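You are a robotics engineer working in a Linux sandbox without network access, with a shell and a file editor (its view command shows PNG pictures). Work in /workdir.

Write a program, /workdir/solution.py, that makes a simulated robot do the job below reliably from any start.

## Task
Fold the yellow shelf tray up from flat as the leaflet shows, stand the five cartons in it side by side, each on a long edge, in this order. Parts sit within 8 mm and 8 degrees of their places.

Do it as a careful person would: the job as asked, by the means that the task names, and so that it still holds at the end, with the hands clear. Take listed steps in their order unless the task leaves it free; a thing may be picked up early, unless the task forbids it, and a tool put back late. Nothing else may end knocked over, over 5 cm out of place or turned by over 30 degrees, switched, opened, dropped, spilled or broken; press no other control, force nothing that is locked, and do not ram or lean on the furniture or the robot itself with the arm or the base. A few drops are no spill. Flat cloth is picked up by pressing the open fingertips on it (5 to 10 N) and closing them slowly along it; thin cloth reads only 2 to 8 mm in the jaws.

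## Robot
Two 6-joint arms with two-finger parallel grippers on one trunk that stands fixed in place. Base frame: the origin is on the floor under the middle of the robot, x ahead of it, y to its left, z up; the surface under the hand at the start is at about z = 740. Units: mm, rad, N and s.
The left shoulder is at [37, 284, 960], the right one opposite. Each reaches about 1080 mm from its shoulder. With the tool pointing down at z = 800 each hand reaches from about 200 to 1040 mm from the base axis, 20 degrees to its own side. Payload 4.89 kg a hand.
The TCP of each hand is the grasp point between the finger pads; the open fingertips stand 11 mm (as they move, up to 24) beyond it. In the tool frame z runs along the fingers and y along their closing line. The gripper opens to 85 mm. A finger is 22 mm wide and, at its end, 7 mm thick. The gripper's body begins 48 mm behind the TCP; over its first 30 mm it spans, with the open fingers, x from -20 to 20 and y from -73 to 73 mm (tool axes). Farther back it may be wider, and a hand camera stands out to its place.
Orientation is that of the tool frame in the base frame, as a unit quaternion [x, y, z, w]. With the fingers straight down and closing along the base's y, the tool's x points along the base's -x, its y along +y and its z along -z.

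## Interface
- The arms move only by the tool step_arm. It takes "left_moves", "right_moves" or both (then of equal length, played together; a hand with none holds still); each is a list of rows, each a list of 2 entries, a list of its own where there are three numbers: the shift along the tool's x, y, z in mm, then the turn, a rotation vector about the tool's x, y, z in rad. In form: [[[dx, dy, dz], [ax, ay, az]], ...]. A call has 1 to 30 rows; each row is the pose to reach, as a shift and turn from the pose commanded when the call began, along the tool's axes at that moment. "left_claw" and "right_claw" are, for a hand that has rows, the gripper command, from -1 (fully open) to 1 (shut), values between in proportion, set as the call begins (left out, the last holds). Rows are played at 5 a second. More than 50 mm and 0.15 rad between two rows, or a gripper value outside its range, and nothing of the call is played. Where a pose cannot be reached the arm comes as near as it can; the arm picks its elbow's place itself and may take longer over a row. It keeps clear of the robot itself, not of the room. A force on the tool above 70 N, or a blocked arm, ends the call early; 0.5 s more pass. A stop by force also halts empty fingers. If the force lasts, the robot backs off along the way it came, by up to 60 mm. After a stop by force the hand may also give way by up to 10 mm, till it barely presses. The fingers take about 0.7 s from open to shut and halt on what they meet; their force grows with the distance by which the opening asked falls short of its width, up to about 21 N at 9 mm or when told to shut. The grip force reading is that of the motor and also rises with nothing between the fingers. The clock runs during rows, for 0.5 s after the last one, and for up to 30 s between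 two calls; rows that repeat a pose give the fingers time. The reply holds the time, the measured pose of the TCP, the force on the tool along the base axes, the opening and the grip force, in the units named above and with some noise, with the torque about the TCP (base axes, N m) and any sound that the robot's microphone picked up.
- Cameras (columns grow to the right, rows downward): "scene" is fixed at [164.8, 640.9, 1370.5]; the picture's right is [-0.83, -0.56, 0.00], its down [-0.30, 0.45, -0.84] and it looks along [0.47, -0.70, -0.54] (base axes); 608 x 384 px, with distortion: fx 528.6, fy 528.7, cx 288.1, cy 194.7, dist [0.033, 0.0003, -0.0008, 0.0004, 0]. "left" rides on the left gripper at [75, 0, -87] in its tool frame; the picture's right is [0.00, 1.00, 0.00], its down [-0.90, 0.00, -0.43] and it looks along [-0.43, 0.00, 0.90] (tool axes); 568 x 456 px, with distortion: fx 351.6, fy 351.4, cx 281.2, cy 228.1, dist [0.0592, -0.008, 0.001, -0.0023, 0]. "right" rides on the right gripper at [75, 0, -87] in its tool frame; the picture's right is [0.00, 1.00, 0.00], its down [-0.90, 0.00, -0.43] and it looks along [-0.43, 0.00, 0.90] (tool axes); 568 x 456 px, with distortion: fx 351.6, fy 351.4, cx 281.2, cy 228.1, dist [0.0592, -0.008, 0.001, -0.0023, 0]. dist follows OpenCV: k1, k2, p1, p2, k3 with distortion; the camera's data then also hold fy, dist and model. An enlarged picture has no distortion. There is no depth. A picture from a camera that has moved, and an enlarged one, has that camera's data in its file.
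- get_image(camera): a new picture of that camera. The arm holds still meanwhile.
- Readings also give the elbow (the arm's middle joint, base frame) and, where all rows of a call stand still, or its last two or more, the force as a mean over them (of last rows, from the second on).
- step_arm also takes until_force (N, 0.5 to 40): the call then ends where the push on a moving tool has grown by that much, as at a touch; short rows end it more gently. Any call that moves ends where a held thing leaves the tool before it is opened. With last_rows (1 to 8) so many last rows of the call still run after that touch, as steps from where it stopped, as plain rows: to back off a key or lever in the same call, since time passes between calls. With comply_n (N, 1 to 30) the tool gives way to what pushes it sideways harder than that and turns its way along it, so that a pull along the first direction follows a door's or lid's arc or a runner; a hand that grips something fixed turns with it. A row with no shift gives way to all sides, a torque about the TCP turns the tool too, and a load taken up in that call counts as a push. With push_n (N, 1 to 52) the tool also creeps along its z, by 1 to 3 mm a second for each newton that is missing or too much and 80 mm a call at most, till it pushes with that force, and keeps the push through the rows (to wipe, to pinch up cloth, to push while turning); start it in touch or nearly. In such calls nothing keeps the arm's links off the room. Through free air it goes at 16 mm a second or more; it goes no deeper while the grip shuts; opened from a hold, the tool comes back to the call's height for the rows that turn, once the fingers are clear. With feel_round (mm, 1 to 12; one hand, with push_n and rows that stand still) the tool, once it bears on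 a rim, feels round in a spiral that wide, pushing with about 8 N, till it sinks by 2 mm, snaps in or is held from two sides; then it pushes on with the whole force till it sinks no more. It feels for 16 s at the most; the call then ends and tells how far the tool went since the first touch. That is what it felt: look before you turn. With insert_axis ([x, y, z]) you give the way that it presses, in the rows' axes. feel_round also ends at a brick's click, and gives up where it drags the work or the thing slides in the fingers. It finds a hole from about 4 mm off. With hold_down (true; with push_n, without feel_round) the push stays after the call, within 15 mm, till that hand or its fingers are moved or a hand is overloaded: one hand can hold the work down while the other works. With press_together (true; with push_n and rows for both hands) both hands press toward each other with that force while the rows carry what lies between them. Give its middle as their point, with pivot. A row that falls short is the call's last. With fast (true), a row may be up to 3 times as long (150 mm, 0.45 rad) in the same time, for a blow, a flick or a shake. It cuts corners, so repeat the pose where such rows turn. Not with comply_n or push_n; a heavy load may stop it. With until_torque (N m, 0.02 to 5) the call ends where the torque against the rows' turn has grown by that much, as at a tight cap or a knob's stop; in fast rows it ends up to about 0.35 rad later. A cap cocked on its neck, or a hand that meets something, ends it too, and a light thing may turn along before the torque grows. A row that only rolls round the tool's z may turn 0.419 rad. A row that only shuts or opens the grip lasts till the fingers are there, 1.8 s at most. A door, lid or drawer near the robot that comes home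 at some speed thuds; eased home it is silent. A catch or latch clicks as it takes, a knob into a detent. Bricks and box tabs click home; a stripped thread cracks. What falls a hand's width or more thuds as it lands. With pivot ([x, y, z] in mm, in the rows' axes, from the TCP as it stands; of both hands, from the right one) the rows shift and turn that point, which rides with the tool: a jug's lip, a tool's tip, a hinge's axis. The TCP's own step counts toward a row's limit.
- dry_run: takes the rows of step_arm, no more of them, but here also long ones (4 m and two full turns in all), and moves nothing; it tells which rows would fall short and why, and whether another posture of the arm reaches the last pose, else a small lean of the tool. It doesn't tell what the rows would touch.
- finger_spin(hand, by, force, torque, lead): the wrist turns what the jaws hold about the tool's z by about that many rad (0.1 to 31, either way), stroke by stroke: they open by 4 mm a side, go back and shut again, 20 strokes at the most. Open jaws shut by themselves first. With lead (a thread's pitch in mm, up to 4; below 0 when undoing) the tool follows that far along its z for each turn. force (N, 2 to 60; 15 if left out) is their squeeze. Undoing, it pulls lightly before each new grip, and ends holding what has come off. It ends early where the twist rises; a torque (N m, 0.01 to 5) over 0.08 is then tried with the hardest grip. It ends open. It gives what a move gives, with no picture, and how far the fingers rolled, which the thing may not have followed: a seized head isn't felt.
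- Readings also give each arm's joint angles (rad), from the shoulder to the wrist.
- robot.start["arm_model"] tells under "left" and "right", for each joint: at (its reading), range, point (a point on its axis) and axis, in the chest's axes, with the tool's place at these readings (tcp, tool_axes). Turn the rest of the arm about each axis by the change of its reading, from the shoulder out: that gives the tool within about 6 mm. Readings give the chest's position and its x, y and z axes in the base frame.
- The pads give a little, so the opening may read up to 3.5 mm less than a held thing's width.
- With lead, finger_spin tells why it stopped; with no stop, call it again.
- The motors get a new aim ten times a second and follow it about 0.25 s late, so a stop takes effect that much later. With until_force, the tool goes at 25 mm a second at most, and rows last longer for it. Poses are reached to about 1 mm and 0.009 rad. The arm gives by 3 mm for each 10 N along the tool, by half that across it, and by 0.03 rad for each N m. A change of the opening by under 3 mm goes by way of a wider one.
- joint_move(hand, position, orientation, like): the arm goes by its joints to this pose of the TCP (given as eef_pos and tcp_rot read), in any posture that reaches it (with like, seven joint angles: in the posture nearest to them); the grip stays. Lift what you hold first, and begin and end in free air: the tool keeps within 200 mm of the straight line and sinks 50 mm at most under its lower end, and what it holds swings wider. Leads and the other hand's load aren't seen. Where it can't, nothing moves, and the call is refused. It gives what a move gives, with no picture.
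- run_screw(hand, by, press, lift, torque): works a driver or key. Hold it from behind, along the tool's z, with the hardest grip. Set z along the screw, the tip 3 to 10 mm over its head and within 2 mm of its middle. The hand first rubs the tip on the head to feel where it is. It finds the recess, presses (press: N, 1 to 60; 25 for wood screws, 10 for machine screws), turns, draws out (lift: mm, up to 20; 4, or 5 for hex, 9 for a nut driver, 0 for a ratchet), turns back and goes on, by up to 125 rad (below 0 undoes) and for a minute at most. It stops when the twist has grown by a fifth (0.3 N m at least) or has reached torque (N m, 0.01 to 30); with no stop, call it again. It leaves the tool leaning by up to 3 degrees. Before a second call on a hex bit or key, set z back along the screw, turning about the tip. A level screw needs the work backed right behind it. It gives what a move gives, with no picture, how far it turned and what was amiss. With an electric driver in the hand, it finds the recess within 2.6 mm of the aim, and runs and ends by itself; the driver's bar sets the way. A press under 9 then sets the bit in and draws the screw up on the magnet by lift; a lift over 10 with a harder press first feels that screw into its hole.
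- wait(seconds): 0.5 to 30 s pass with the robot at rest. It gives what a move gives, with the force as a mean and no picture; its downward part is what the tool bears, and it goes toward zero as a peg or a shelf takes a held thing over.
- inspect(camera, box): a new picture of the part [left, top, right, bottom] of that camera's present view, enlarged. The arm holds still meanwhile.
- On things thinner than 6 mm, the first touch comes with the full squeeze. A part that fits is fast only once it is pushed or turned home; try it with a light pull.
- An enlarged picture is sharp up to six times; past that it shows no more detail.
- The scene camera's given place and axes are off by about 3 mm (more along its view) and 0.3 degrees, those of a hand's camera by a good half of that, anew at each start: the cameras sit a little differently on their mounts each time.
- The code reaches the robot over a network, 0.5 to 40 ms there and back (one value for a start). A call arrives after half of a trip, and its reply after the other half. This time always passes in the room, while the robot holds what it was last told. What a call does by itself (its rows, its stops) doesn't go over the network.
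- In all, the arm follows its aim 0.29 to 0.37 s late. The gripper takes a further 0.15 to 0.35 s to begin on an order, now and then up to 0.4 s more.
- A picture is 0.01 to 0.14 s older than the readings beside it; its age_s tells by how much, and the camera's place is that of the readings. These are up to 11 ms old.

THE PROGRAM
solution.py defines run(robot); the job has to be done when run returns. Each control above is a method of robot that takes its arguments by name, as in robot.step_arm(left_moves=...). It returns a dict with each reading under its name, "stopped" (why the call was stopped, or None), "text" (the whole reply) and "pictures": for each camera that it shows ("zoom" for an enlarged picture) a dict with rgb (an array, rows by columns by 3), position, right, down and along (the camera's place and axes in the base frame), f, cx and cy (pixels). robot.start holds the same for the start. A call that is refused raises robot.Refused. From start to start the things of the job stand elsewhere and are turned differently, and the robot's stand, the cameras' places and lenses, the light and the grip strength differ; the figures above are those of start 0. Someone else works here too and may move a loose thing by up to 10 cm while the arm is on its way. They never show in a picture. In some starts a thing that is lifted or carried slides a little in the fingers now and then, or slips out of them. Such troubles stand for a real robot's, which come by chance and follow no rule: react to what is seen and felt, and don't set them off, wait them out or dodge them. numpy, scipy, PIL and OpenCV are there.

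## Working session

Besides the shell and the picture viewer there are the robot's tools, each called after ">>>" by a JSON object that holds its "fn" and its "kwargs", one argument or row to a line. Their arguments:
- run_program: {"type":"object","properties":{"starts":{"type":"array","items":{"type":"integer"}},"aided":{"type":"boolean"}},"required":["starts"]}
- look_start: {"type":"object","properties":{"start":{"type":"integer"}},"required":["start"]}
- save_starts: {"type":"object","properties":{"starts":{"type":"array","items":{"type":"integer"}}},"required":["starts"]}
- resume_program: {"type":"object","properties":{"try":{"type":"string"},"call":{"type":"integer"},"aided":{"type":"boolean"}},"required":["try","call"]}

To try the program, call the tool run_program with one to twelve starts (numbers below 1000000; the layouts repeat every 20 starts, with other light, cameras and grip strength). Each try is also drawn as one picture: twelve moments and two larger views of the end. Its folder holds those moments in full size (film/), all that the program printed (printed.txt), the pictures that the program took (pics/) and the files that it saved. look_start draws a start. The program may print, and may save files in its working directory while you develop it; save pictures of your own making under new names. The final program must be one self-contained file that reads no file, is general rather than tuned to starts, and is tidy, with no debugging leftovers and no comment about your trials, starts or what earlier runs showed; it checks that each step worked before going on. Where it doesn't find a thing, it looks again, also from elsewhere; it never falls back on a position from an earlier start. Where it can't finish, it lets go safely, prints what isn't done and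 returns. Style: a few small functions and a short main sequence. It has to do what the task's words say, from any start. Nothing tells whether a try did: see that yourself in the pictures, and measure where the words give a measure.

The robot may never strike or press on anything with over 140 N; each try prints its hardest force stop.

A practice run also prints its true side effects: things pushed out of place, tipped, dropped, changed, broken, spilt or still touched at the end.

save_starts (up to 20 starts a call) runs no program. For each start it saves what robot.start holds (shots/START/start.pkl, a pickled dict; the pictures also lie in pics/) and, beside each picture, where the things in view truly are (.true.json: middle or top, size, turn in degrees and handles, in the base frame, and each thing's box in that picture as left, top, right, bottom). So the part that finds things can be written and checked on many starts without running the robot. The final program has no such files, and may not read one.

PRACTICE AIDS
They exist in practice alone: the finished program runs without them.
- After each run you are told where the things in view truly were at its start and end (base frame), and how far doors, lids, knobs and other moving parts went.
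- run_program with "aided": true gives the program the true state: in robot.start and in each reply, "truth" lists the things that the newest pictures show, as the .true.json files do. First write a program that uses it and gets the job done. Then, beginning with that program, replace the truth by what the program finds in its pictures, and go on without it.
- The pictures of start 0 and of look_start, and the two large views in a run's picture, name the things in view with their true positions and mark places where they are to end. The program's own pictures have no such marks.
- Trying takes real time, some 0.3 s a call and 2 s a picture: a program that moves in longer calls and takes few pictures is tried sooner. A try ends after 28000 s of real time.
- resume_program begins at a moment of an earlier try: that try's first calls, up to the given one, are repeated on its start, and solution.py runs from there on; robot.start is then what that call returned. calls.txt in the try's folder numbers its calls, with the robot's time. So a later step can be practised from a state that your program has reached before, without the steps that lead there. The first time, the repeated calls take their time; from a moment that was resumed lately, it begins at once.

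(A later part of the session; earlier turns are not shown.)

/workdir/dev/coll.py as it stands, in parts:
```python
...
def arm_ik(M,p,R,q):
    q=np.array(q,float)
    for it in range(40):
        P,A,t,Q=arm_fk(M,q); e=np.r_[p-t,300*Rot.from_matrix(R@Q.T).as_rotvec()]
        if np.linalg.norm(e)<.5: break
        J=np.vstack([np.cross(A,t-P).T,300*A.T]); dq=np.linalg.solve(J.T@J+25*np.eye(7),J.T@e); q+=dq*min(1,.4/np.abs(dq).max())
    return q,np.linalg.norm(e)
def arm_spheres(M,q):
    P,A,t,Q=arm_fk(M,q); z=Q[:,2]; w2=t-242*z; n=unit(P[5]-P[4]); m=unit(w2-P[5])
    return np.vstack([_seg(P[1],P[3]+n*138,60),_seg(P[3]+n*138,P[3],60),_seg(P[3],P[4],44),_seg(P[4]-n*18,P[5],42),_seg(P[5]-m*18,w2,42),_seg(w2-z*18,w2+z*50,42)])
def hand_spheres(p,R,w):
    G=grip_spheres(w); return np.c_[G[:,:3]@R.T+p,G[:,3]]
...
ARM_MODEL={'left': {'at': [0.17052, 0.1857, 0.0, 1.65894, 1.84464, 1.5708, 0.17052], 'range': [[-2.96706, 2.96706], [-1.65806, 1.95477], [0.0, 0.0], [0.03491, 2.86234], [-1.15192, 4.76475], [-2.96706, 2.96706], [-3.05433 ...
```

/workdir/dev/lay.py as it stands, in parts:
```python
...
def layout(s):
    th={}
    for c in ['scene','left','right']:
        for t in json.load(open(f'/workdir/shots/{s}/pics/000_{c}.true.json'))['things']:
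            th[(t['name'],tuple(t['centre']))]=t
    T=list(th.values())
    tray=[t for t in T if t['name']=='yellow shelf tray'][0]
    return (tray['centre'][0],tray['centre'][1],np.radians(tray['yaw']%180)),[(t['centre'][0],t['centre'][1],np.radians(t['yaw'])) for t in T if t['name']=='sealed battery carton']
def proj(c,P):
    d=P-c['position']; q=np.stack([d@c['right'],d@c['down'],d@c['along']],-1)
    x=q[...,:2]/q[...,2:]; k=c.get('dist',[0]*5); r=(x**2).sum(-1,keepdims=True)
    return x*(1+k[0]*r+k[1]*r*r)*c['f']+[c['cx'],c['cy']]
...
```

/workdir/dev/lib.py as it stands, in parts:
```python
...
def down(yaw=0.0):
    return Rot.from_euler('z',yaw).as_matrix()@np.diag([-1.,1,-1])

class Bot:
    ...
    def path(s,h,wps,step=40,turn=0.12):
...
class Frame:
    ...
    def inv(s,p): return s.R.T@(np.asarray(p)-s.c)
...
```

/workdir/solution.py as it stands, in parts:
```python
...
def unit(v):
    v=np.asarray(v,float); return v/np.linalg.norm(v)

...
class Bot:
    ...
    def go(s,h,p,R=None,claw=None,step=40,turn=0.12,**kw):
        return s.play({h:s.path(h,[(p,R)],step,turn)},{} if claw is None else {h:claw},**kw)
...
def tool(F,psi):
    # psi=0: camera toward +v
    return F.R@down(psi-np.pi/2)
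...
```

View /workdir/dev/o.png

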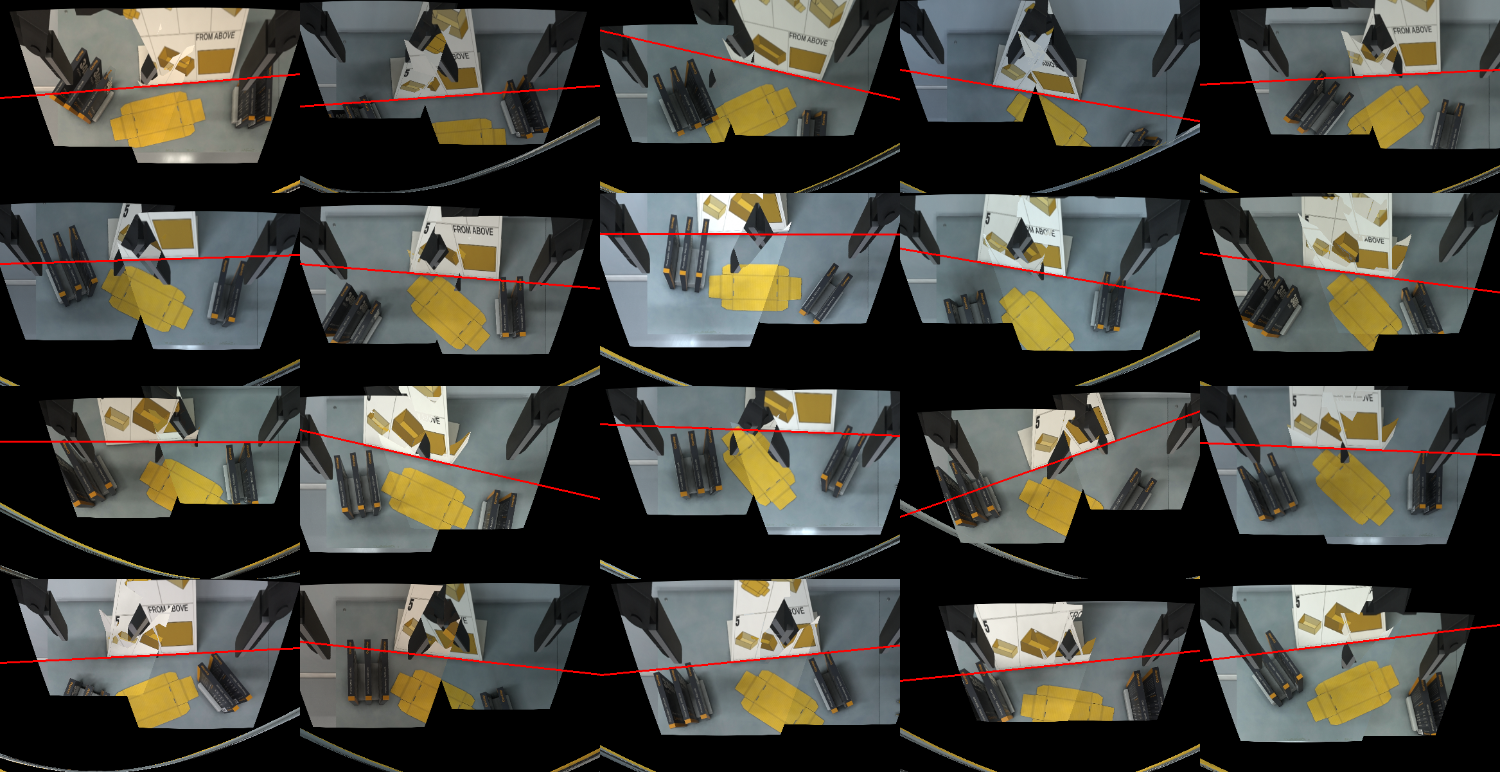

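```bash
cd /workdir; cat > dev/plan1.py <<'EOF'
import sys; sys.path.insert(0,'/workdir/dev')
import numpy as np, json, cv2
from lay import layout
from scipy.spatial.transform import Rotation as Rot
def frame(x=0,y=0,yaw=0,z=740):
    T=np.eye(4); T[:3,:3]=Rot.from_euler('z',yaw).as_matrix(); T[:3,3]=x,y,z; return T
def reach(w): return np.sqrt(57.5**2-(w/2-5.7)**2)-33.2
def tips(u,v,z,facing=90,w=0,lean=0):
    T=np.eye(4); T[:3,:3]=(Rot.from_euler('y',lean,degrees=True)*Rot.from_euler('xz',[180,facing],degrees=True)).as_matrix(); T[:3,3]=np.array([u,v,z])-T[:3,2]*reach(w); return T
def balls(T,w):
    B=[(0,s*y,z,r) for s in (1,-1) for y,z,r in ((w/2+3,reach(w)-10,12),(w/2+12,-18,18),(43+w/7,-62,20))]+[(0,0,-110,42),(0,0,-170,42),(0,0,-240,50),(-40,0,-101,19),(80,0,-99,20)]
    B=np.array(B,float); return np.c_[B[:,:3]@T[:3,:3].T+T[:3,3],B[:,3]]
def hands(L): return np.vstack([balls(tips(*a),a[4] if len(a)>4 else 0) for a in L])
def out(e): return 90-90*e
def wall(s,e): return hands([(-e*56,-s*28,0,90,85),(e*25,s*124,0),(e*70,s*124,0)])
def ears(e): return hands([(-e*62,0,0,out(-e),35)]+[(e*u,s*v,20,out(e)) for s in (1,-1) for u,v in ((132,88),(140,65))])
def end(e): return hands([(-e*62,0,0,out(-e),35),(e*232,0,0,out(-e)),(e*135,0,47,90,40,e*35)])
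def outline(es):
    P=[(e*u,s*v) for e in (1,-1) for s in (1,-1) for u,v in ([(0,107),(50,107),(105,107),(132,104),(157,89),(157,60),(185,55),(217,50),(217,25),(217,0)] if e in es else [(0,58),(55,58),(110,58),(110,0)])]
    return np.c_[P,np.ones(len(P)),np.zeros(len(P))]
def clearance(B,poses,cartons,leaf):
    c,s=np.cos(poses[:,2:]),np.sin(poses[:,2:]); X=poses[:,:1]+c*B[:,0]-s*B[:,1]; Y=poses[:,1:2]+s*B[:,0]+c*B[:,1]; Z=B[:,2]
    D=((leaf[1]+leaf[0]*Y-X)/np.hypot(1,leaf[0])+.3*Z)/1.05
    for x,y,a in cartons:
        p=np.abs((X-x)*np.cos(a)+(Y-y)*np.sin(a)); q=np.abs((Y-y)*np.cos(a)-(X-x)*np.sin(a))
        for l,w,h in ((99,10.5,115),(75,28,30)):
            D=np.minimum(D,np.sqrt(np.maximum(p-l,0)**2+np.maximum(q-w,0)**2+np.maximum(Z-h,0)**2))
    return (D-B[:,3]).min(1)
if __name__=='__main__':
  LF=json.load(open('/workdir/dev/leaf.json'))
  for s in range(20):
    tr,cs=layout(s); P=np.array([tr]); f=lambda B,P=P: clearance(B,P,cs,LF[str(s)])
    g=np.degrees(tr[2])-90
    print(s,round(g),'blank',int(f(outline((1,-1)))[0]),'near L/R',[int(f(wall(1,e))[0]) for e in (1,-1)],'far L/R',[int(f(wall(-1,e))[0]) for e in (1,-1)],'ears',[int(f(ears(e))[0]) for e in (1,-1)],'end',[int(f(end(e))[0]) for e in (1,-1)],end=' | ')
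    O=outline((1,-1))[:,:2]; T=frame(*tr); H=[O@T[:2,:2].T+T[:2,3]]+[np.array([[a*99,b*28] for a in(1,-1) for b in (1,-1)])@frame(*c)[:2,:2].T+c[:2] for c in cs]
    G=np.array([(tr[0]+dx,tr[1]+dy,np.radians(90+a)) for dx in range(-120,121,12) for dy in range(-150,151,12) for a in range(-24,25,6)])
    xmin=np.vstack(H)[:,0].min()
    X=G[:,:1]+np.cos(G[:,2:])*O[:,0]-np.sin(G[:,2:])*O[:,1]; ok=X.min(1)>xmin-10; G=G[ok]
    b=f(outline((1,-1)),G)
    print('best',{k:int(np.minimum(b+8,f(B,G)).max()) for k,B in dict(fL=wall(-1,1),fR=wall(-1,-1),ears=np.vstack([ears(1),ears(-1)]),eL=end(1),eR=end(-1)).items()})
EOF
python dev/plan1.py
```

```text
0 13 blank 35 near L/R [92, 108] far L/R [17, 3] ears [29, 19] end [38, 77] | best {'fL': 36, 'fR': 42, 'ears': 55, 'eL': 70, 'eR': 53}
1 5 blank 17 near L/R [107, 163] far L/R [75, 73] ears [100, 19] end [64, -7] | best {'fL': 73, 'fR': 76, 'ears': 63, 'eL': 59, 'eR': 64}
2 25 blank 7 near L/R [128, 60] far L/R [73, 68] ears [8, 10] end [-4, 18] | best {'fL': 31, 'fR': 29, 'ears': 19, 'eL': 30, 'eR': 22}
3 -36 blank 2 near L/R [72, 66] far L/R [-5, 34] ears [-10, 84] end [16, 59] | best {'fL': 76, 'fR': 72, 'ears': 62, 'eL': 68, 'eR': 72}
4 36 blank 45 near L/R [106, 26] far L/R [29, 49] ears [17, 28] end [74, 39] | best {'fL': 38, 'fR': 37, 'ears': 12, 'eL': 35, 'eR': 29}
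5 -26 blank 31 near L/R [104, 95] far L/R [25, 67] ears [18, 63] end [25, 27] | best {'fL': 63, 'fR': 60, 'ears': 51, 'eL': 58, 'eR': 58}
6 -41 blank 3 near L/R [103, 70] far L/R [9, 50] ears [-2, 17] end [4, 21] | best {'fL': 63, 'fR': 57, 'ears': 47, 'eL': 52, 'eR': 45}
7 -1 blank 18 near L/R [140, 94] far L/R [99, 100] ears [21, 18] end [-9, 9] | best {'fL': 71, 'fR': 67, 'ears': 42, 'eL': 61, 'eR': 60}
8 -47 blank 52 near L/R [27, 98] far L/R [90, 73] ears [26, 54] end [45, 123] | best {'fL': 48, 'fR': 48, 'ears': 23, 'eL': 34, 'eR': 45}
9 -48 blank 3 near L/R [80, 75] far L/R [19, -8] ears [0, -5] end [3, 44] | best {'fL': 52, 'fR': 55, 'ears': 37, 'eL': 50, 'eR': 40}
10 -29 blank 8 near L/R [70, 141] far L/R [73, 26] ears [65, 7] end [78, -1] | best {'fL': 58, 'fR': 58, 'ears': 39, 'eL': 46, 'eR': 44}
11 -25 blank 12 near L/R [54, 116] far L/R [28, 46] ears [10, 31] end [-3, -4] | best {'fL': 39, 'fR': 39, 'ears': 22, 'eL': 25, 'eR': 31}
12 -51 blank -18 near L/R [-3, 50] far L/R [13, 81] ears [-17, 75] end [-20, 81] | best {'fL': 52, 'fR': 47, 'ears': 33, 'eL': 35, 'eR': 43}
13 -27 blank 30 near L/R [95, 112] far L/R [62, 83] ears [34, 8] end [33, 16] | best {'fL': 59, 'fR': 59, 'ears': 47, 'eL': 52, 'eR': 57}
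14 -43 blank 2 near L/R [50, 74] far L/R [17, 76] ears [-1, 42] end [2, 50] | best {'fL': 54, 'fR': 60, 'ears': 40, 'eL': 49, 'eR': 44}
15 22 blank 10 near L/R [102, 84] far L/R [46, 61] ears [8, 27] end [2, -21] | best {'fL': 34, 'fR': 33, 'ears': 20, 'eL': 21, 'eR': 34}
16 -26 blank 14 near L/R [85, 126] far L/R [51, 63] ears [13, 13] end [-7, 14] | best {'fL': 41, 'fR': 41, 'ears': 18, 'eL': 37, 'eR': 28}
17 -33 blank 36 near L/R [94, 114] far L/R [56, 18] ears [40, 11] end [45, 40] | best {'fL': 66, 'fR': 66, 'ears': 44, 'eL': 61, 'eR': 62}
18 -8 blank 25 near L/R [123, 126] far L/R [59, 80] ears [16, 48] end [-4, 17] | best {'fL': 47, 'fR': 51, 'ears': 43, 'eL': 48, 'eR': 46}
19 24 blank 50 near L/R [157, 92] far L/R [80, 71] ears [11, 19] end [35, 30] | best {'fL': 62, 'fR': 62, 'ears': 32, 'eL': 58, 'eR': 50}
```

```bash
cd /workdir; df -h . | tail -1; mkdir -p src; cat > src/a_base.py <<'EOF'
"""Fold the yellow shelf tray and stand the five cartons in it.

Lengths are in mm and angles in degrees; poses are 4 x 4 matrices. In the tray's frame u runs
along the tray to the robot's left, v across it toward the robot and z up from the table.
`end` is +1 for the left end (and the left hand), -1 for the right; `side` is +1 for the near
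long wall, -1 for the far one.
"""
import cv2
import numpy as np
from numpy.linalg import inv, norm
from scipy.spatial.transform import Rotation

TABLE = 740.0
HAND = {1: "left", -1: "right"}
SIGNS = (1, -1)
LONG, THICK, TALL, BAND = 198.0, 21.0, 109.0, 25.0  # a carton, and its orange band
COMB_TOP = 115.0  # height of a carton that stands in its comb
FLOOR, RIM, INSIDE = 1.6, 54.0, 54.2  # the tray's floor, its rim, half its inner width
GRIP_DEPTH = 20.0
CLEAR = 135.0  # fingertips at this height pass over everything on the table


class Trouble(Exception):
    """A step did not go as it should."""


# ---------------------------------------------------------------- geometry

def shift(x=0.0, y=0.0, z=0.0):
    pose = np.eye(4)
    pose[:3, 3] = x, y, z
    return pose


def turn(axis, angle):
    pose, (i, j) = np.eye(4), {"x": (1, 2), "y": (2, 0), "z": (0, 1)}[axis]
    pose[i, i] = pose[j, j] = cos(angle)
    pose[j, i], pose[i, j] = sin(angle), -sin(angle)
    return pose


def sin(angle):
    return np.sin(np.radians(angle))


def cos(angle):
    return np.cos(np.radians(angle))


def on_table(x, y, yaw):
    return shift(x, y, TABLE) @ turn("z", yaw)


def heading(pose):
    return np.degrees(np.arctan2(pose[1, 0], pose[0, 0])) % 360


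def apply(pose, points):
    return np.asarray(points, float) @ pose[:3, :3].T + pose[:3, 3]


def finger_reach(jaws):
    """How far the fingertips stand beyond the TCP at this opening."""
    return np.sqrt(57.5 ** 2 - (jaws / 2 - 5.7) ** 2) - 33.2


def tips(u, v, z, facing=90, jaws=0, lean=0):
    """Tool pose with the fingertips' middle at (u, v, z) and the camera out toward `facing`."""
    return (shift(u, v, z) @ turn("y", lean) @ turn("z", facing) @ turn("x", 180)
            @ shift(z=-finger_reach(jaws)))


def toward(end):
    return 90 - 90 * end


def row(origin, pose):
    step = inv(origin) @ pose
    return [step[:3, 3], Rotation.from_matrix(step[:3, :3]).as_rotvec()]


def subdivide(pose, waypoints, step):
    poses = []
    for goal in waypoints:
        slide, spin = row(pose, goal)
        count = int(max(norm(slide) / step, norm(spin) / 0.13)) + 1
        for part in np.arange(1, count + 1) / count:
            between = shift(*slide * part)
            between[:3, :3] = Rotation.from_rotvec(spin * part).as_matrix()
            poses.append(pose @ between)
        pose = goal
    return poses


# ---------------------------------------------------------------- the arms

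class Arms:
    """Absolute moves on top of the robot's relative rows."""

    def __init__(self, robot):
        self.robot, self.reply, self.clicks = robot, robot.start, 0
        self.aim = {end: self.measured(end) for end in SIGNS}
        self.home = {end: on_table(560, 330 * end, 180) for end in SIGNS}

    def measured(self, end):
        pose = shift(*self.reply[HAND[end] + "_eef_pos"])
        pose[:3, :3] = Rotation.from_quat(self.reply[HAND[end] + "_tcp_rot"]).as_matrix()
        return pose

    def opening(self, end):
        return self.reply[HAND[end] + "_grip_width"]

    def move(self, end, waypoints, jaws=None, step=40, **options):
        """Go through the waypoints; False if a touch or a lost grip ended the move early."""
        poses = subdivide(self.aim[end], waypoints, step)
        if jaws is not None:
            options[HAND[end] + "_claw"] = 1 - jaws / 42.5
        for first in range(0, len(poses), 30):
            part = poses[first:first + 30]
            options[HAND[end] + "_moves"] = [[r.tolist() for r in row(self.aim[end], pose)] for pose in part]
            self.reply = self.robot.step_arm(**options)
            self.clicks += self.reply["text"].count("click")
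            stop = self.reply["stopped"]
            short = norm(self.measured(end)[:3, 3] - part[-1][:3, 3]) > 15
            self.aim[end] = self.measured(end) if stop or short or "push_n" in options else part[-1]
            if stop and ("as was asked" in stop or "left the tool" in stop):
                return False
            if stop or (short and "push_n" not in options):
                raise Trouble(f"the {HAND[end]} hand was held up ({stop or 'it fell short'})")
        return True

    def stay(self, end, rows=4, **options):
        return self.move(end, [self.aim[end]] * rows, **options)

    def nudge(self, end, offset, **options):
        return self.move(end, [shift(*offset) @ self.aim[end]], **options)

    def back_off(self, end, offset=(0, 0, 50)):
        """Leave a pressing contact, after which only the measured pose is known."""
        self.move(end, [shift(*offset) @ self.aim[end]] * 2, step=25)
        self.aim[end] = self.measured(end)

    def travel(self, end, goal, jaws=None, height=CLEAR):
        """Rise, cross over (never spinning the camera past the far side) and come down to goal."""
        level = TABLE + height + finger_reach(0)
        start, over = (shift(z=max(0, level - pose[2, 3])) @ pose for pose in (self.aim[end], goal))
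        if start[2, 3] > self.aim[end][2, 3] + 1:
            self.move(end, [start])
        path = [over, goal]
        if abs(heading(start) - heading(over)) > 150:
            middle = (start[:3, 3] + over[:3, 3]) / 2
            path.insert(0, shift(*middle) @ turn("z", (heading(start) + heading(over)) / 2) @ turn("x", 180))
        return self.move(end, path, jaws)

    def view(self, end):
        self.reply = {**self.reply, **self.robot.get_image(camera=HAND[end])}
        return View(self.reply["pictures"][HAND[end]], self.measured(end), self.opening(end))

    def hover(self, end, place, height, facing=0):
        """Hold the open hand's camera straight above a place."""
        self.travel(end, place @ shift(z=height) @ turn("z", facing) @ turn("x", 180)
                    @ turn("y", 11.5) @ shift(-75, 0, 87), jaws=85)

    def park(self, end):
        """Wait above this hand's cartons."""
        self.hover(end, self.home[end], 470)
EOF
cat > src/c_plan.py <<'EOF'


# ---------------------------------------------------------------- finding room

def hand_balls(*stations):
    """Balls (u, v, z, radius) that cover a hand at each station (the arguments of `tips`)."""
    balls = []
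    for u, v, z, facing, jaws, *lean in stations:
        finger = [(jaws / 2 + 3, finger_reach(jaws) - 10, 12), (jaws / 2 + 12, -18, 18), (43 + jaws / 7, -62, 20)]
        hand = np.array([(0, s * y, h, r) for s in SIGNS for y, h, r in finger]
                        + [(0, 0, -110, 42), (0, 0, -170, 42), (0, 0, -240, 50), (-40, 0, -101, 19), (80, 0, -99, 20)])
        balls.append(np.c_[apply(tips(u, v, z, facing, jaws, *lean), hand[:, :3]), hand[:, 3]])
    return np.vstack(balls)


def wall_room(side):
    return hand_balls(*[(70 * end, 124 * side, 0, 90, 0) for end in SIGNS],
                      *[(56 * end, -28 * side, 0, 90, 85) for end in SIGNS])


def ear_room(end):
    return hand_balls((-62 * end, 0, 0, toward(-end), 35),
                      *[(u * end, v * side, 15, toward(end), 0) for side in SIGNS for u, v in ((126, 91), (141, 60))])


def end_room(end):
    return hand_balls((-62 * end, 0, 0, toward(-end), 35), (232 * end, 0, 0, toward(-end), 0),
                      (135 * end, 0, 47, 90, 40, 35 * end))


def clearance(balls, places, cartons, leaflet):
    """For each place (x, y, yaw) of the tray, how far its balls stay from cartons, combs and leaflet."""
    u, v, z, radius = balls.T
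    x0, y0, yaw = np.atleast_2d(places).T[:, :, None]
    x, y = x0 + cos(yaw) * u - sin(yaw) * v, y0 + sin(yaw) * u + cos(yaw) * v
    gap = (leaflet[0] + leaflet[1] * y - x + 0.3 * z) / 1.08
    for cx, cy, angle in cartons:
        along = np.abs((x - cx) * cos(angle) + (y - cy) * sin(angle))
        across = np.abs((y - cy) * cos(angle) - (x - cx) * sin(angle))
        for length, width, top in ((LONG / 2, THICK / 2, COMB_TOP), (75, 28, 30)):
            beyond = [np.maximum(d, 0) ** 2 for d in (along - length, across - width, z - top)]
            gap = np.minimum(gap, np.sqrt(beyond[0] + beyond[1] + beyond[2]))
    return (gap - radius).min(axis=1)


def best_place(tray, balls, cartons, leaflet, nearest_x):
    """The place to work in: roomy, square to the robot, on the table and with a free way to it."""
    here, outline = tray.place, tray.outline()
    places = np.array([(here[0] + dx, here[1] + dy, 90 + yaw) for dx in range(-120, 121, 10)
                       for dy in range(-160, 161, 10) for yaw in range(-24, 25, 6)])
    front = (places[:, :1] + cos(places[:, 2:]) * outline[:, 0] - sin(places[:, 2:]) * outline[:, 1]).min(axis=1)
    places = places[front >= nearest_x]
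    room = np.minimum(clearance(balls, places, cartons, leaflet), clearance(outline, places, cartons, leaflet) + 10)
    merit = np.minimum(room, 40) - 0.04 * norm(places[:, :2] - here[:2], axis=1) - 0.2 * np.abs(places[:, 2] - 90)
    lifted = outline + [0, 0, LIFT - 12, 0]
    needed = min(8, clearance(lifted, here, cartons, leaflet)[0] - 1)
    for place in places[np.argsort(-merit)]:
        if clearance(lifted, np.linspace(here, place, 15), cartons, leaflet).min() >= needed:
            return place
    raise Trouble("there is no free place for the tray")


def carry_tray(arms, tray, place):
    """Move the tray by a long wall that stands."""
    side = 1 if tray.walls[1] > 70 else -1
    end = 1 if tray.place[1] > 0 else -1
    grip = tips(0, 56 * side, 20, toward(end))
    arms.park(-end)
    take_station(arms, tray, end, grip, jaws=40)
    arms.stay(end, jaws=0)
    if not 0.5 < arms.opening(end) < 6:
        raise Trouble("the tray's wall is not in the hand")
    way = [on_table(*step) @ shift(z=LIFT) @ grip for step in np.linspace(tray.place, place, 5)]
    tray.place = place
    if not arms.move(end, way + [tray.pose @ grip], step=20):
        raise Trouble("the tray slipped out of the hand")
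    arms.stay(end, jaws=40)


def make_room(arms, tray, balls, leaflet, nearest_x):
    """Move the tray if the hands would come too near anything at their next work."""
    cartons = find_cartons(arms, 1) + find_cartons(arms, -1)
    room = clearance(balls, tray.place, cartons, leaflet)[0]
    if room < 22 or abs(tray.place[2] - 90) > 28:
        place = best_place(tray, balls, cartons, leaflet, nearest_x)
        if clearance(balls, place, cartons, leaflet)[0] > room + 4 or abs(tray.place[2] - 90) > 28:
            carry_tray(arms, tray, place)
            find_tray(arms, tray)
    if clearance(balls, tray.place, cartons, leaflet)[0] < 3:
        raise Trouble("the hands have no room beside the tray")
EOF
sed -i 's/^CLEAR = 135.0/LIFT = 45.0  # the tray is carried this high, above the combs\nCLEAR = 135.0/' src/a_base.py
cat > src/d_fold.py <<'EOF'


# ---------------------------------------------------------------- folding

def take_station(arms, tray, end, station, jaws):
    """Bring a hand down to a pose in the tray's frame, once it sees that the tray is still there."""
    goal = tray.pose @ station
    arms.travel(end, shift(z=70) @ goal, jaws)
    check_tray(arms.view(end), tray)
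    arms.move(end, [goal], step=20)


def touch_down(arms, end, depth=14):
    if arms.nudge(end, (0, 0, -depth), step=2.5, until_force=2.5):
        raise Trouble(f"the {HAND[end]} hand felt nothing under it")


def hold_floor(arms, tray, end, u, v, facing, jaws):
    """Press the tray's floor to the table with two fingertips, and keep pressing."""
    take_station(arms, tray, end, tips(u, v, 8, facing, jaws), jaws)
    touch_down(arms, end)
    arms.stay(end, 5, push_n=35, hold_down=True)


def peel(arms, tray, end, edge, outward, facing, force, angle):
    """Raise a flat panel a little: press the shut fingers on its edge and let friction lift it."""
    edge, outward = np.array([*edge, 0.0]), np.array([*outward, 0.0])
    take_station(arms, tray, end, tips(*(edge + 17 * outward + (0, 0, 8)), facing), jaws=0)
    touch_down(arms, end)
    outward = tray.pose[:3, :3] @ outward
    arms.nudge(end, -6.5 * outward)
    start = arms.aim[end]
    push = dict(push_n=force, insert_axis=(-outward @ start[:3, :3]).round(3).tolist())
    arms.stay(end, 6, **push)
    arc = [51.5 * (outward * (cos(a + 3) - cos(3)) + (0, 0, sin(a))) for a in np.linspace(0, angle, 10)[1:]]
    arms.move(end, [shift(*offset) @ arms.aim[end] for offset in arc], **push)
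    arms.robot.wait(seconds=3)
    arms.back_off(end, 30 * outward - (0, 0, 8))


def crease(arms, end, path, way_back):
    """Bend a panel well past square and hold it there, so that it springs back to square."""
    arms.move(end, path, step=7)
    arms.robot.wait(seconds=10)
    arms.move(end, path[::-1][:way_back], step=10)
    arms.nudge(end, (0, 0, 50))


def fold_wall(arms, tray, side, bend):
    end = side if tray.place[2] <= 90 else -side  # the pairing that keeps the arms apart
    arms.park(end)
    hold_floor(arms, tray, -end, -56 * end, -28 * side, 90, 85)
    at = lambda v, z: tray.pose @ tips(70 * end, (v + 11) * side, z)
    if tray.walls[side] < 45:
        peel(arms, tray, end, (25 * end, 106.5 * side), (0, side), 90, 13, 36)
        arms.move(end, [at(113, 10), at(113, 2)], step=20)
        if not arms.move(end, [at(105, 2), at(102, 12)], step=3, until_force=10):
            raise Trouble("the fingers did not get under the long wall")
    else:
        take_station(arms, tray, end, inv(tray.pose) @ at(96, 24), jaws=0)
    rise = [at(96, 24), at(87, 33), at(74, 38)]
    crease(arms, end, rise + [at(55 + 39 * cos(a), 39 * sin(a)) for a in np.linspace(90, bend, 6)], 7)
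    arms.back_off(-end)
    tray.walls[side] = 90


def fold_ears(arms, tray, end, bends):
    arms.park(end)
    hold_floor(arms, tray, -end, -62 * end, 0, toward(-end), 35)
    for side, bend in bends.items():
        at = lambda a, radius=35.5: tips((105.4 + radius * cos(a)) * end, (55 - radius * sin(a)) * side, 15, toward(end))
        take_station(arms, tray, end, at(-60, 42), jaws=0)
        crease(arms, end, [tray.pose @ at(a) for a in np.linspace(-25, bend, 8)], 6)
        tray.ears[end, side] = 90
    arms.back_off(-end)


def raise_end(arms, tray, end):
    """Push the end wall up with the shut fingers, its inner wall leaning over the tray."""
    at = lambda u, z, facing=toward(-end): tips((u + 11) * end, 0, z, facing)
    if tray.ends[end][0] < 15:
        peel(arms, tray, end, (214.5 * end, 0), (end, 0), toward(-end), 6, 55)
    else:
        take_station(arms, tray, end, at(221, 10), jaws=0)
    arms.move(end, [tray.pose @ at(221, 2)], step=15)
    if not arms.move(end, [tray.pose @ at(211, 2), tray.pose @ at(205, 10)], step=3, until_force=10):
        raise Trouble("the fingers did not get under the end flap")
    path = [(197, 19), (185, 25), (161, 30), (152, 42), (141, 51), (127, 58), (112, 62)]
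    arms.move(end, [tray.pose @ at(u, z) for u, z in path] + [tray.pose @ at(110, 62, 90)], step=7)


def straddle(tray, end, u, z, jaws, lean=0):
    """Tool pose with the jaws across the end wall and the tip of the outer pad at (u, z)."""
    return tray.pose @ tips((u - jaws / 2 * cos(lean)) * end, 0, z + jaws / 2 * sin(lean), 90, jaws, lean * end)


def roll_inner_wall(arms, tray, end):
    """One finger stands the outer wall up while the other turns the inner wall down."""
    swing = [straddle(tray, end, 113 + 46.5 * cos(a), 62 - 46.5 * sin(a), 40, a) for a in range(0, 36, 7)]
    upright = [straddle(tray, end, 110, 37, 40, a) for a in range(35, -1, -7)]
    arms.move(end, swing[:1], jaws=40, step=8)
    arms.move(end, swing[1:] + upright + [straddle(tray, end, 110, 24, 40)], step=7)


def lock_end(arms, tray, end):
    """Pinch the double wall shut and press on its top till both tabs click into their slots."""
    clicks = arms.clicks
    for jaws, z in ((30, 22), (21, 14), (13, 12), (6, 12)):
        pose = straddle(tray, end, 109.2, z, jaws)
        if not arms.move(end, [pose] * 2, jaws=jaws if jaws > 6 else 0, step=4):
            arms.move(end, [pose] * 2, step=4)
    arms.stay(end, 8, push_n=20)
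    arms.stay(end, 3, jaws=22)
    arms.back_off(end, (0, 0, 60))
    arms.move(end, [tray.pose @ tips(102 * end, 0, RIM + 7)], jaws=0, step=8)
    touch_down(arms, end)
    arms.stay(end, 6, push_n=12)
    arms.back_off(end)
    return arms.clicks - clicks >= 2


def fold_end(arms, tray, end):
    arms.park(end)
    hold_floor(arms, tray, -end, -62 * end, 0, toward(-end), 35)
    if tray.ends[end][0] < 80:
        raise_end(arms, tray, end)
        roll_inner_wall(arms, tray, end)
    else:
        take_station(arms, tray, end, inv(tray.pose) @ straddle(tray, end, 112, 24, 40), jaws=40)
    tray.locked[end] = lock_end(arms, tray, end)
    tray.ends[end] = [90, 180]
    arms.back_off(-end)
EOF
```

```text
/dev/vda        252G  1.6G   80G   2% /
```

```bash
cd /workdir; cat > src/b_see.py <<'EOF'


# ---------------------------------------------------------------- seeing

class View:
    """A hand camera's picture, undistorted, doubled in size and sorted into colours."""

    def __init__(self, picture, tool, jaws):
        lens = np.array([[picture["f"], 0, picture["cx"]], [0, picture.get("fy", picture["f"]), picture["cy"]], [0, 0, 1]])
        rgb = cv2.undistort(picture["rgb"], lens, np.array(picture.get("dist", [0.0] * 5)))
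        self.rgb = cv2.GaussianBlur(cv2.resize(rgb, None, fx=2, fy=2).astype(np.float32), (0, 0), 1.2)
        self.tool, self.eye = tool, np.array(picture["position"])
        self.matrix = ([[2, 0, 0.5], [0, 2, 0.5], [0, 0, 1]] @ lens
                       @ np.array([picture["right"], picture["down"], picture["along"]]))
        tip = self.project(apply(tool, [(14, s * max(jaws / 2 - 4, 0), finger_reach(jaws)) for s in SIGNS]))
        self.free = np.ones(self.rgb.shape[:2], np.float32)  # where no finger is in the way
        self.free[int(tip[0, 1]):, :int(tip[1, 0]) + 1] = self.free[int(tip[0, 1]):, int(tip[0, 0]):] = 0
        red, green, blue = np.moveaxis(self.rgb, 2, 0)
        self.warm = np.clip(((red - blue) / (red + blue + 30) - 0.12) / 0.3, 0, 1)
        self.grey = np.percentile(green[(self.warm < 0.1) & (self.free > 0)], 60)
        self.dark = np.clip((0.75 - green / self.grey) / 0.2, 0, 1) * (1 - self.warm)

    def project(self, points):
        rays = (points - self.eye) @ self.matrix.T
        return np.clip(rays[..., :2] / np.maximum(rays[..., 2:], 1), -8000, 8000)

    def draw(self, pose, faces):
        mask = np.zeros(self.free.shape, np.uint8)
        for face in faces:
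            cv2.fillPoly(mask, [np.int32(self.project(apply(pose, face)) * 16 + 0.5)], 1, shift=4)
        return mask

    def sample(self, image, points):
        return cv2.remap(image * self.free, self.project(points).astype(np.float32), None, cv2.INTER_LINEAR)


def total(evidence, mask):
    return cv2.mean(evidence, mask)[0] * cv2.countNonZero(mask)


def climb(score, start, scales, sizes=(8, 4, 2, 1, 0.5, 0.25)):
    """Pattern search for the values that score highest."""
    best = np.array(start, float)
    record, steps = score(best), np.vstack([np.diag(scales), -np.diag(scales)])
    for size in sizes:
        before = None
        while before != record:
            before = record
            for step in steps * size:
                value = score(best + step)
                if value > record:
                    best, record = best + step, value
    return best


def plan_grid(height, cell=2.5):
    x, y = np.meshgrid(np.arange(200, 1100, cell), np.arange(-700, 700, cell), indexing="ij")
    return np.dstack([x, y, np.full_like(x, TABLE + height)])


def patches(mask, grid, least):
    """The places (x, y) in each large patch of a mask on the grid, the largest first."""
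    mask = cv2.morphologyEx(np.uint8(mask), cv2.MORPH_CLOSE, np.ones((3, 3)))
    _, labels, stats, _ = cv2.connectedComponentsWithStats(cv2.morphologyEx(mask, cv2.MORPH_OPEN, np.ones((5, 5))))
    cell = grid[1, 0, 0] - grid[0, 0, 0]
    return [grid[labels == i][:, :2] for i in np.argsort(-stats[:, 4]) if i and stats[i, 4] * cell ** 2 > least]


class Tray:
    """Where the tray is and how far each of its panels is bent."""

    def __init__(self):
        self.place = None
        self.walls = {side: 0.0 for side in SIGNS}
        self.ears = {(end, side): 0.0 for end in SIGNS for side in SIGNS}
        self.ends = {end: [0.0, 0.0] for end in SIGNS}  # the outer wall, and the inner one against it
        self.locked = {end: False for end in SIGNS}
        self.cartons = 0

    @property
    def pose(self):
        return on_table(*self.place)

    def wall_points(self, side, points):
        """Points (u, distance from the crease, distance inward) of a long wall in the tray's frame."""
        return apply(shift(0, 55, 0.8) @ turn("x", self.walls[side]), points) * (1, side, 1)

    def ear_points(self, end, side, outline, angle):
        return self.wall_points(side, [((105.4 + out * cos(angle)) * end, up, out * sin(angle)) for out, up in outline])

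    def faces(self):
        faces = [[(107.7 * end, 55 * side, FLOOR) for end, side in ((1, 1), (1, -1), (-1, -1), (-1, 1))]]
        for side in SIGNS:
            faces.append(self.wall_points(side, [(106, 0, 0), (106, 51.5, 0), (-106, 51.5, 0), (-106, 0, 0)]))
        for (end, side), angle in self.ears.items():
            outline = [(0, 2), (47.1, 2), (51.1, 6), (51.1, 34), (26.6, 48.3), (0, 50.3)]
            faces.append(self.ear_points(end, side, outline, angle))
        for end, (outer, inner) in self.ends.items():
            u, z = 107.7, 0.8
            for length, angle, root, tip in ((52, outer, 55.7, 55.7), (4.9, outer + inner / 2, 55.7, 55.7),
                                             (50, outer + inner, 52.5, 49.7)):
                u2, z2 = u + length * cos(angle), z + length * sin(angle)
                faces.append([(u * end, root, z), (u2 * end, tip, z2), (u2 * end, -tip, z2), (u * end, -root, z)])
                u, z = u2, z2
        return faces

    def outline(self):
        """Points (u, v, z, 0) along the edges of all panels."""
        points = np.vstack([np.linspace(a, b, int(norm(np.subtract(a, b)) / 25) + 1, endpoint=False)
                            for face in self.faces()[1:] for a, b in zip(face, np.roll(face, 1, axis=0))])
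        return np.c_[points, np.zeros(len(points))]


def box_faces(x0, x1, half=THICK / 2, z0=-TALL, z1=0):
    """The top and the sides of a box; a carton's frame is in the middle of its top, x toward its band."""
    ring = [(x0, -half), (x0, half), (x1, half), (x1, -half)]
    sides = [[(*a, z1), (*b, z1), (*b, z0), (*a, z0)] for a, b in zip(ring, ring[1:] + ring[:1])]
    return [[(*corner, z1) for corner in ring]] + sides


def tray_evidence(view):
    return (2 * view.warm - 1 + 0.7 * view.dark) * view.free


def fit_place(view, evidence, tray):
    faces = tray.faces()
    return climb(lambda place: total(evidence, view.draw(on_table(*place), faces)), tray.place, (1, 1, 0.4))


def fit_panels(view, evidence, tray):
    """Fit the tray's place together with the angles of its long walls and of its loose end flaps."""
    loose = [end for end in SIGNS if not tray.locked[end]]

    def score(values):
        tray.place, tray.walls = values[:3], dict(zip(SIGNS, np.clip(values[3:5], 0, 100)))
        tray.ends.update(zip(loose, np.clip(values[5:].reshape(-1, 2), 0, (90, 180))))
        return total(evidence, view.draw(tray.pose, tray.faces()))

    values = np.array([*tray.place, *tray.walls.values(), *np.ravel([tray.ends[end] for end in loose])])
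    score(climb(score, values, [1, 1, 0.4] + [3] * (len(values) - 3)))


def misfit(view, tray):
    """The share of the tray's expected picture in which the table shows instead."""
    mask = cv2.erode(view.draw(tray.pose, tray.faces()), np.ones((7, 7))) & np.uint8(view.free)
    return cv2.mean(1 - view.warm - view.dark, mask)[0] if cv2.countNonZero(mask) > 5000 else 1.0


def find_leaflet(views):
    """The leaflet's foot, as the line x = a + b y behind which nothing may go."""
    grid = plan_grid(0)
    white = np.max([view.sample(view.rgb.min(axis=2) / view.grey, grid) for view in views], axis=0) > 1.2
    found = patches(white & (grid[..., 0] > 550), grid, 6000)
    if not found:
        return None
    x, y = np.vstack(found).T
    lines = [(np.percentile(x - slope * y, 0.2), slope) for slope in np.arange(-0.4, 0.4, 0.01)]
    return max(lines, key=lambda line: np.sum(np.abs(x - line[1] * y - line[0] - 4) < 6))


def spot_tray(views, leaflet):
    grid = plan_grid(FLOOR)
    warm = np.max([view.sample(view.warm, grid) for view in views], axis=0) > 0.5
    found = patches(warm & (grid[..., 0] < leaflet[0] + leaflet[1] * grid[..., 1] + 5), grid, 15000)
    if found:
        (x, y), (a, b), angle = cv2.minAreaRect(np.float32(found[0]))
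        return np.array([x, y, (angle + 90 * (a < b)) % 180])


def spot_combs(arms, views, leaflet):
    grid = plan_grid(75)
    for end, view in zip(SIGNS, views):
        found = patches((view.sample(view.dark, grid) > 0.5) & (grid[..., 1] * end > 0), grid, 6000)
        if found:
            arms.home[end] = on_table(*found[0].mean(axis=0), 180)


def survey(arms, tray):
    """Look over the table from high up, from one place after another till the tray is found."""
    views = []
    for x in (470, 600, 370):
        for end in SIGNS:
            arms.travel(end, on_table(x, 220 * end, 180) @ tips(0, 0, 450, 0, 85), jaws=85)
        views = [arms.view(end) for end in SIGNS] + views
        leaflet = find_leaflet(views)
        tray.place = spot_tray(views, leaflet) if leaflet else None
        if tray.place is not None:
            spot_combs(arms, views, leaflet)
            return leaflet
    raise Trouble("the tray and its leaflet were not found")


def find_tray(arms, tray):
    """Measure the tray from straight above."""
    for _ in range(4):
        end, expected = (1 if tray.place[1] > 0 else -1), tray.place
        arms.park(-end)
        arms.hover(end, tray.pose, 350, facing=90)
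        view = arms.view(end)
        evidence = tray_evidence(view)
        tray.place = fit_place(view, evidence, tray)
        if np.all(np.abs(tray.place - expected) < (20, 20, 8)):
            fit_panels(view, evidence, tray)
            if misfit(view, tray) < 0.05:
                return view
            survey(arms, tray)
    raise Trouble("the tray does not look as it should")


def check_tray(view, tray):
    pass


def find_cartons(arms, end):
    arms.park(end)
    return cartons_in(arms.view(end), end)
EOF
cat > src/e_load.py <<'EOF'


# ---------------------------------------------------------------- loading

GRIP = tips(0, 0, -GRIP_DEPTH, 0, THICK)  # the tool in the carton's frame


def pick_carton(arms, end, place):
    carton = on_table(*place) @ shift(z=COMB_TOP)
    arms.travel(end, shift(z=GRIP_DEPTH + 12) @ carton @ GRIP, jaws=42)
    carton = fit_carton(arms.view(end), carton)
    arms.move(end, [shift(z=GRIP_DEPTH + 6) @ carton @ GRIP])
    if not arms.move(end, [carton @ GRIP], step=5, until_force=5):
        raise Trouble("a finger met the carton's top")
    arms.stay(end, jaws=0)
    if abs(arms.opening(end) - THICK) > 4:
        raise Trouble("the carton is not in the hand")
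    arms.view(end)
    arms.nudge(end, (0, 0, 35), step=12)
    arms.nudge(end, (0, 0, 110), step=30)


def stand_carton(arms, tray, end):
    at = lambda v, foot: tray.pose @ shift(0, v, foot + TALL) @ turn("z", 180) @ inv(held)
    held = inv(GRIP)
    lookout = at(105, 170)
    arms.nudge(end, (min(0, lookout[0, 3] - arms.aim[end][0, 3]), 0, 0), step=30)
    arms.move(end, [lookout], step=30)
    view = arms.view(end)
    held = fit_held(view, held)
    refit_tray(view, tray, held)
    slot = -INSIDE + (THICK + 0.2) * (tray.cartons + 0.5)
    last = tray.cartons == 4
    foot = FLOOR + 1 if tray.cartons == 0 else FLOOR + GRIP_DEPTH + 3
    arms.move(end, [at(slot + 6, 130), at(slot + 6, RIM + 6)], step=20)
    if last:
        arms.move(end, [at(slot - 1, RIM + 6), at(slot, RIM + 6)], step=2)
    ok = arms.move(end, [at(slot + 6 * (not last), foot)], step=5, until_force=5)
    fit_held(arms.view(end), held)
    if not last:
        arms.move(end, [at(slot - 2.5, foot)], step=2)
    arms.stay(end, 5, jaws=THICK + 4)
    arms.nudge(end, (0, 0, 50), step=15)
    arms.view(end)
    tray.cartons += 1
EOF
cat > src/f_main.py <<'EOF'


def run(robot):
    arms, tray = Arms(robot), Tray()
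    leaflet = survey(arms, tray)
    find_tray(arms, tray)
    cartons = find_cartons(arms, 1) + find_cartons(arms, -1)
    nearest_x = min([apply(tray.pose, tray.outline()[:, :3])[:, 0].min()] + [c[0] - 90 for c in cartons]) - 10
    sides = sorted(SIGNS, key=lambda side: -clearance(wall_room(side), tray.place, cartons, leaflet)[0])
    for side in sides:
        if side != sides[0]:
            make_room(arms, tray, np.vstack([wall_room(side), ear_room(1), ear_room(-1)]), leaflet, nearest_x)
        fold_wall(arms, tray, side, 156)
        find_tray(arms, tray)
    for end in SIGNS:
        make_room(arms, tray, ear_room(end), leaflet, nearest_x)
        fold_ears(arms, tray, end, {1: 125, -1: 125})
        find_tray(arms, tray)
    for end in SIGNS:
        make_room(arms, tray, end_room(end), leaflet, nearest_x)
        fold_end(arms, tray, end)
        find_tray(arms, tray)
    for end in SIGNS:
        arms.park(-end)
        for _ in range(3):
            cartons = find_cartons(arms, end)
            if cartons:
                pick_carton(arms, end, min(cartons, key=lambda c: abs(c[1])))
                stand_carton(arms, tray, end)
    arms.hover(-1, tray.pose, 420, 90)
    arms.view(-1)
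    arms.park(-1)
EOF
cat > dev/aid.py <<'EOF'


# ================= development wrapper (not part of the final program)
import pickle, sys, copy
np.set_printoptions(suppress=True, precision=1)
LOG=[]; TR={}; STATE={}
_view=Arms.view
def _v(self,end):
    v=_view(self,end); v.truth=self.reply.get('truth'); p=dict(self.reply['pictures'][HAND[end]]); p['rgb']=cv2.imencode('.png',p['rgb'])[1]
    f=sys._getframe(1); label=f.f_code.co_name; g=f; tray=None
    while g and tray is None: tray=g.f_locals.get('tray'); g=g.f_back
    LOG.append(dict(label=label,up=f.f_back.f_code.co_name,end=end,pic=p,tool=self.measured(end),jaws=self.opening(end),truth=v.truth,tray=copy.deepcopy(tray.__dict__) if tray else None,clock=self.reply['clock']))
    return v
Arms.view=_v
def tparts(T): return {''.join(w[0] for w in t['name'].replace('yellow shelf tray','').split()) or 'b':t for t in T or [] if 'shelf' in t['name']}
def tplace(T):
    P=tparts(T)
    if 'b' not in P: return None
    b=P['b']; yaw=b['yaw']%180
    if 'low' in P and 'row' in P:
        d=np.subtract(P['low']['centre'],P['row']['centre']); yaw=(yaw+np.clip((np.degrees(np.arctan2(d[1],d[0]))%180)-yaw,-.5,.5))
    return np.array([*b['centre'][:2],yaw])
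def tangles(T): return ' '.join(f"{k}={t['now']:.0f}" for k,t in sorted(tparts(T).items()) if abs(t.get('now',0))>3)
def tcartons(T): return [t for t in T or [] if t['name']=='sealed battery carton']
_find_tray=find_tray
def find_tray(arms,tray):
    v=_find_tray(arms,tray); t=tplace(v.truth)
    print(f"{arms.reply['clock']:.0f} tray",tray.place,'err',tray.place-t if t is not None else '','walls',np.array(list(tray.walls.values())),'ends',np.ravel(list(tray.ends.values())).round(),'clicks',arms.clicks,'|',tangles(v.truth))
    return v
_move=Arms.move
def _m(self,end,waypoints,jaws=None,step=40,**o):
    global WORST
    P=subdivide(self.aim[end],waypoints,step); M=self.robot.start.get('arm_model',ARM_MODEL); q=self.reply[HAND[end]+'_joint angles']; O=self.measured(-end)
    oh=hand_spheres(O[:3,3],O[:3,:3],self.opening(-end)); oa=arm_spheres(M[HAND[-end]],self.reply[HAND[-end]+'_joint angles']); g=a=999
    for T in P[::-2][::-1]:
        q,_=arm_ik(M[HAND[end]],T[:3,3],T[:3,:3],q); h=hand_spheres(T[:3,3],T[:3,:3],max(self.opening(end),jaws or 0)); m=arm_spheres(M[HAND[end]],q)
        g=min(g,gap(h,oh)); a=min(a,gap(np.vstack([h,m]),oa),gap(m,oh))
    f=sys._getframe(1); names=[]
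    while f and len(names)<4: names.append(f.f_code.co_name); f=f.f_back
    if min(g,a)<12: print('CLOSE hand/arm',round(g),round(a),names)
    if g<0: raise RuntimeError('hands would meet')
    r=_move(self,end,waypoints,jaws,step,**o)
    for l in self.reply['text'].split('\n'):
        if not l.startswith(('left_','right_','chest','clock','left joints','right joints','stopped in','stops so','heard: click')): print('NOTE',l[:200],names[:2])
    if self.reply['stopped'] and 'touch_down' not in names: print('STOP',self.reply['stopped'][:90],names[:2])
    return r
Arms.move=_m
_run=run
def run(robot):
    try: _run(robot)
    finally: pickle.dump(LOG,open('log.pkl','wb'))
EOF
cat > dev/stub.py <<'EOF'
def cartons_in(view,end):
    C=[np.array([*t['centre'][:2],(t['yaw']+90)%180+90]) for t in tcartons(view.truth) if t['centre'][2]>798 and t['centre'][1]*end>0]
    return C
def fit_carton(view,carton): return carton
def fit_held(view,held):
    T=view.tool@held; c=apply(T,[0,0,-TALL/2]); t=min(tcartons(view.truth),key=lambda t:norm(t['centre']-c))
    d=(t['centre']-c)@T[:3,:3]; print('  held off',d,t['tilt'])
    return held@shift(d[0])
def refit_tray(view,tray,held):
    t=tplace(view.truth); print('  tray moved',t-tray.place); tray.place=t
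EOF
cat > dev/mk.sh <<'EOF'
#!/bin/sh
cd /workdir
cat src/a_base.py src/b_see.py src/c_plan.py src/d_fold.py src/e_load.py src/f_main.py > dev/prog.py
if [ "$1" = final ]; then cp dev/prog.py solution.py; exit; fi
(cat dev/prog.py; echo; echo 'Rot=Rotation'; echo 'def unit(v): return np.asarray(v,float)/norm(v)'; cat dev/coll.py dev/aid.py "$@") > solution.py
EOF
chmod +x dev/mk.sh; dev/mk.sh dev/stub.py
cat > /tmp/t.py <<'EOF'
import sys,pickle,time; sys.path[:0]=['/workdir','/workdir/dev']
from solution import *
from lay import layout
for s in (7,14,3):
    d=pickle.load(open(f'/workdir/shots/{s}/start.pkl','rb'))
    class R: start=d
    a=Arms(R); V=[View(d['pictures'][HAND[e]],a.measured(e),85) for e in SIGNS]
    L=find_leaflet(V); t=Tray(); t.place=spot_tray(V,L); print(L,t.place,layout(s)[0],V[0].free.mean()); spot_combs(a,V,L); print([a.home[e][:2,3] for e in SIGNS],layout(s)[1])
    t0=time.time(); E=tray_evidence(V[0]); t.place=fit_place(V[0],E,t); fit_panels(V[0],E,t); print(t.place,t.walls,t.ends,misfit(V[0],t),time.time()-t0)
    t0=time.time(); print(best_place(t,ear_room(1),[(x,y,np.degrees(a)) for x,y,a in layout(s)[1]],L,400),time.time()-t0)
EOF
python /tmp/t.py
```

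```text
(np.float64(967.4289), np.float64(-0.05999999999999972)) [705.8 -25.5  88.9] (706.0, -24.0, np.float64(1.5533430342749532)) 0.75416976
[array([794.7, 320.6]), array([ 660.5, -349.3])] [(794.0, 347.0, np.float64(-0.13962634015954636)), (786.0, 292.0, np.float64(-0.13962634015954636)), (779.0, 236.0, np.float64(-0.13962634015954636)), (663.0, -314.0, np.float64(-0.6108652381980153)), (631.0, -360.0, np.float64(-0.6108652381980153))]
[707.6 -26.   89.1] {1: np.float64(0.0), -1: np.float64(0.75)} {1: array([0. , 0.8]), -1: array([0., 0.])} 0.008952025140064011 0.5734269618988037
[767.6 -66.   90. ] 1.7867460250854492
(np.float64(858.7309), np.float64(0.02000000000000035)) [674.3 -14.3  46.7] (674.0, -13.0, np.float64(0.8203047484373349)) 0.7542547
[array([629.8, 338.9]), array([ 627.8, -323.3])] [(611.0, 400.0, np.float64(0.4188790204786391)), (634.0, 348.0, np.float64(0.4188790204786391)), (657.0, 297.0, np.float64(0.4188790204786391)), (642.0, -295.0, np.float64(-0.017453292519943295)), (642.0, -351.0, np.float64(-0.017453292519943295))]
[672.  -14.3  46.9] {1: np.float64(0.0), -1: np.float64(0.0)} {1: array([0. , 0.8]), -1: array([0., 0.])} 0.004906491765219328 0.4016392230987549
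[682.  -14.3  90. ] 1.242433786392212
(np.float64(704.0546999999999), np.float64(0.17000000000000048)) [584.  -70.3  20.2] (548.0, 3.0, np.float64(0.9424777960769379)) 0.7543435
[array([560., 330.]), array([ 560., -330.])] [(423.0, 397.0, np.float64(0.15707963267948966)), (432.0, 342.0, np.float64(0.15707963267948966)), (440.0, 286.0, np.float64(0.15707963267948966)), (455.0, -357.0, np.float64(-0.5759586531581288)), (424.0, -404.0, np.float64(-0.5759586531581288))]
[584.  -70.3  20.2] {1: np.float64(0.0), -1: np.float64(0.0)} {1: array([0., 0.]), -1: array([0., 0.])} 1.0 0.5650720596313477
[534.  -70.3  90. ] 0.5405151844024658
```

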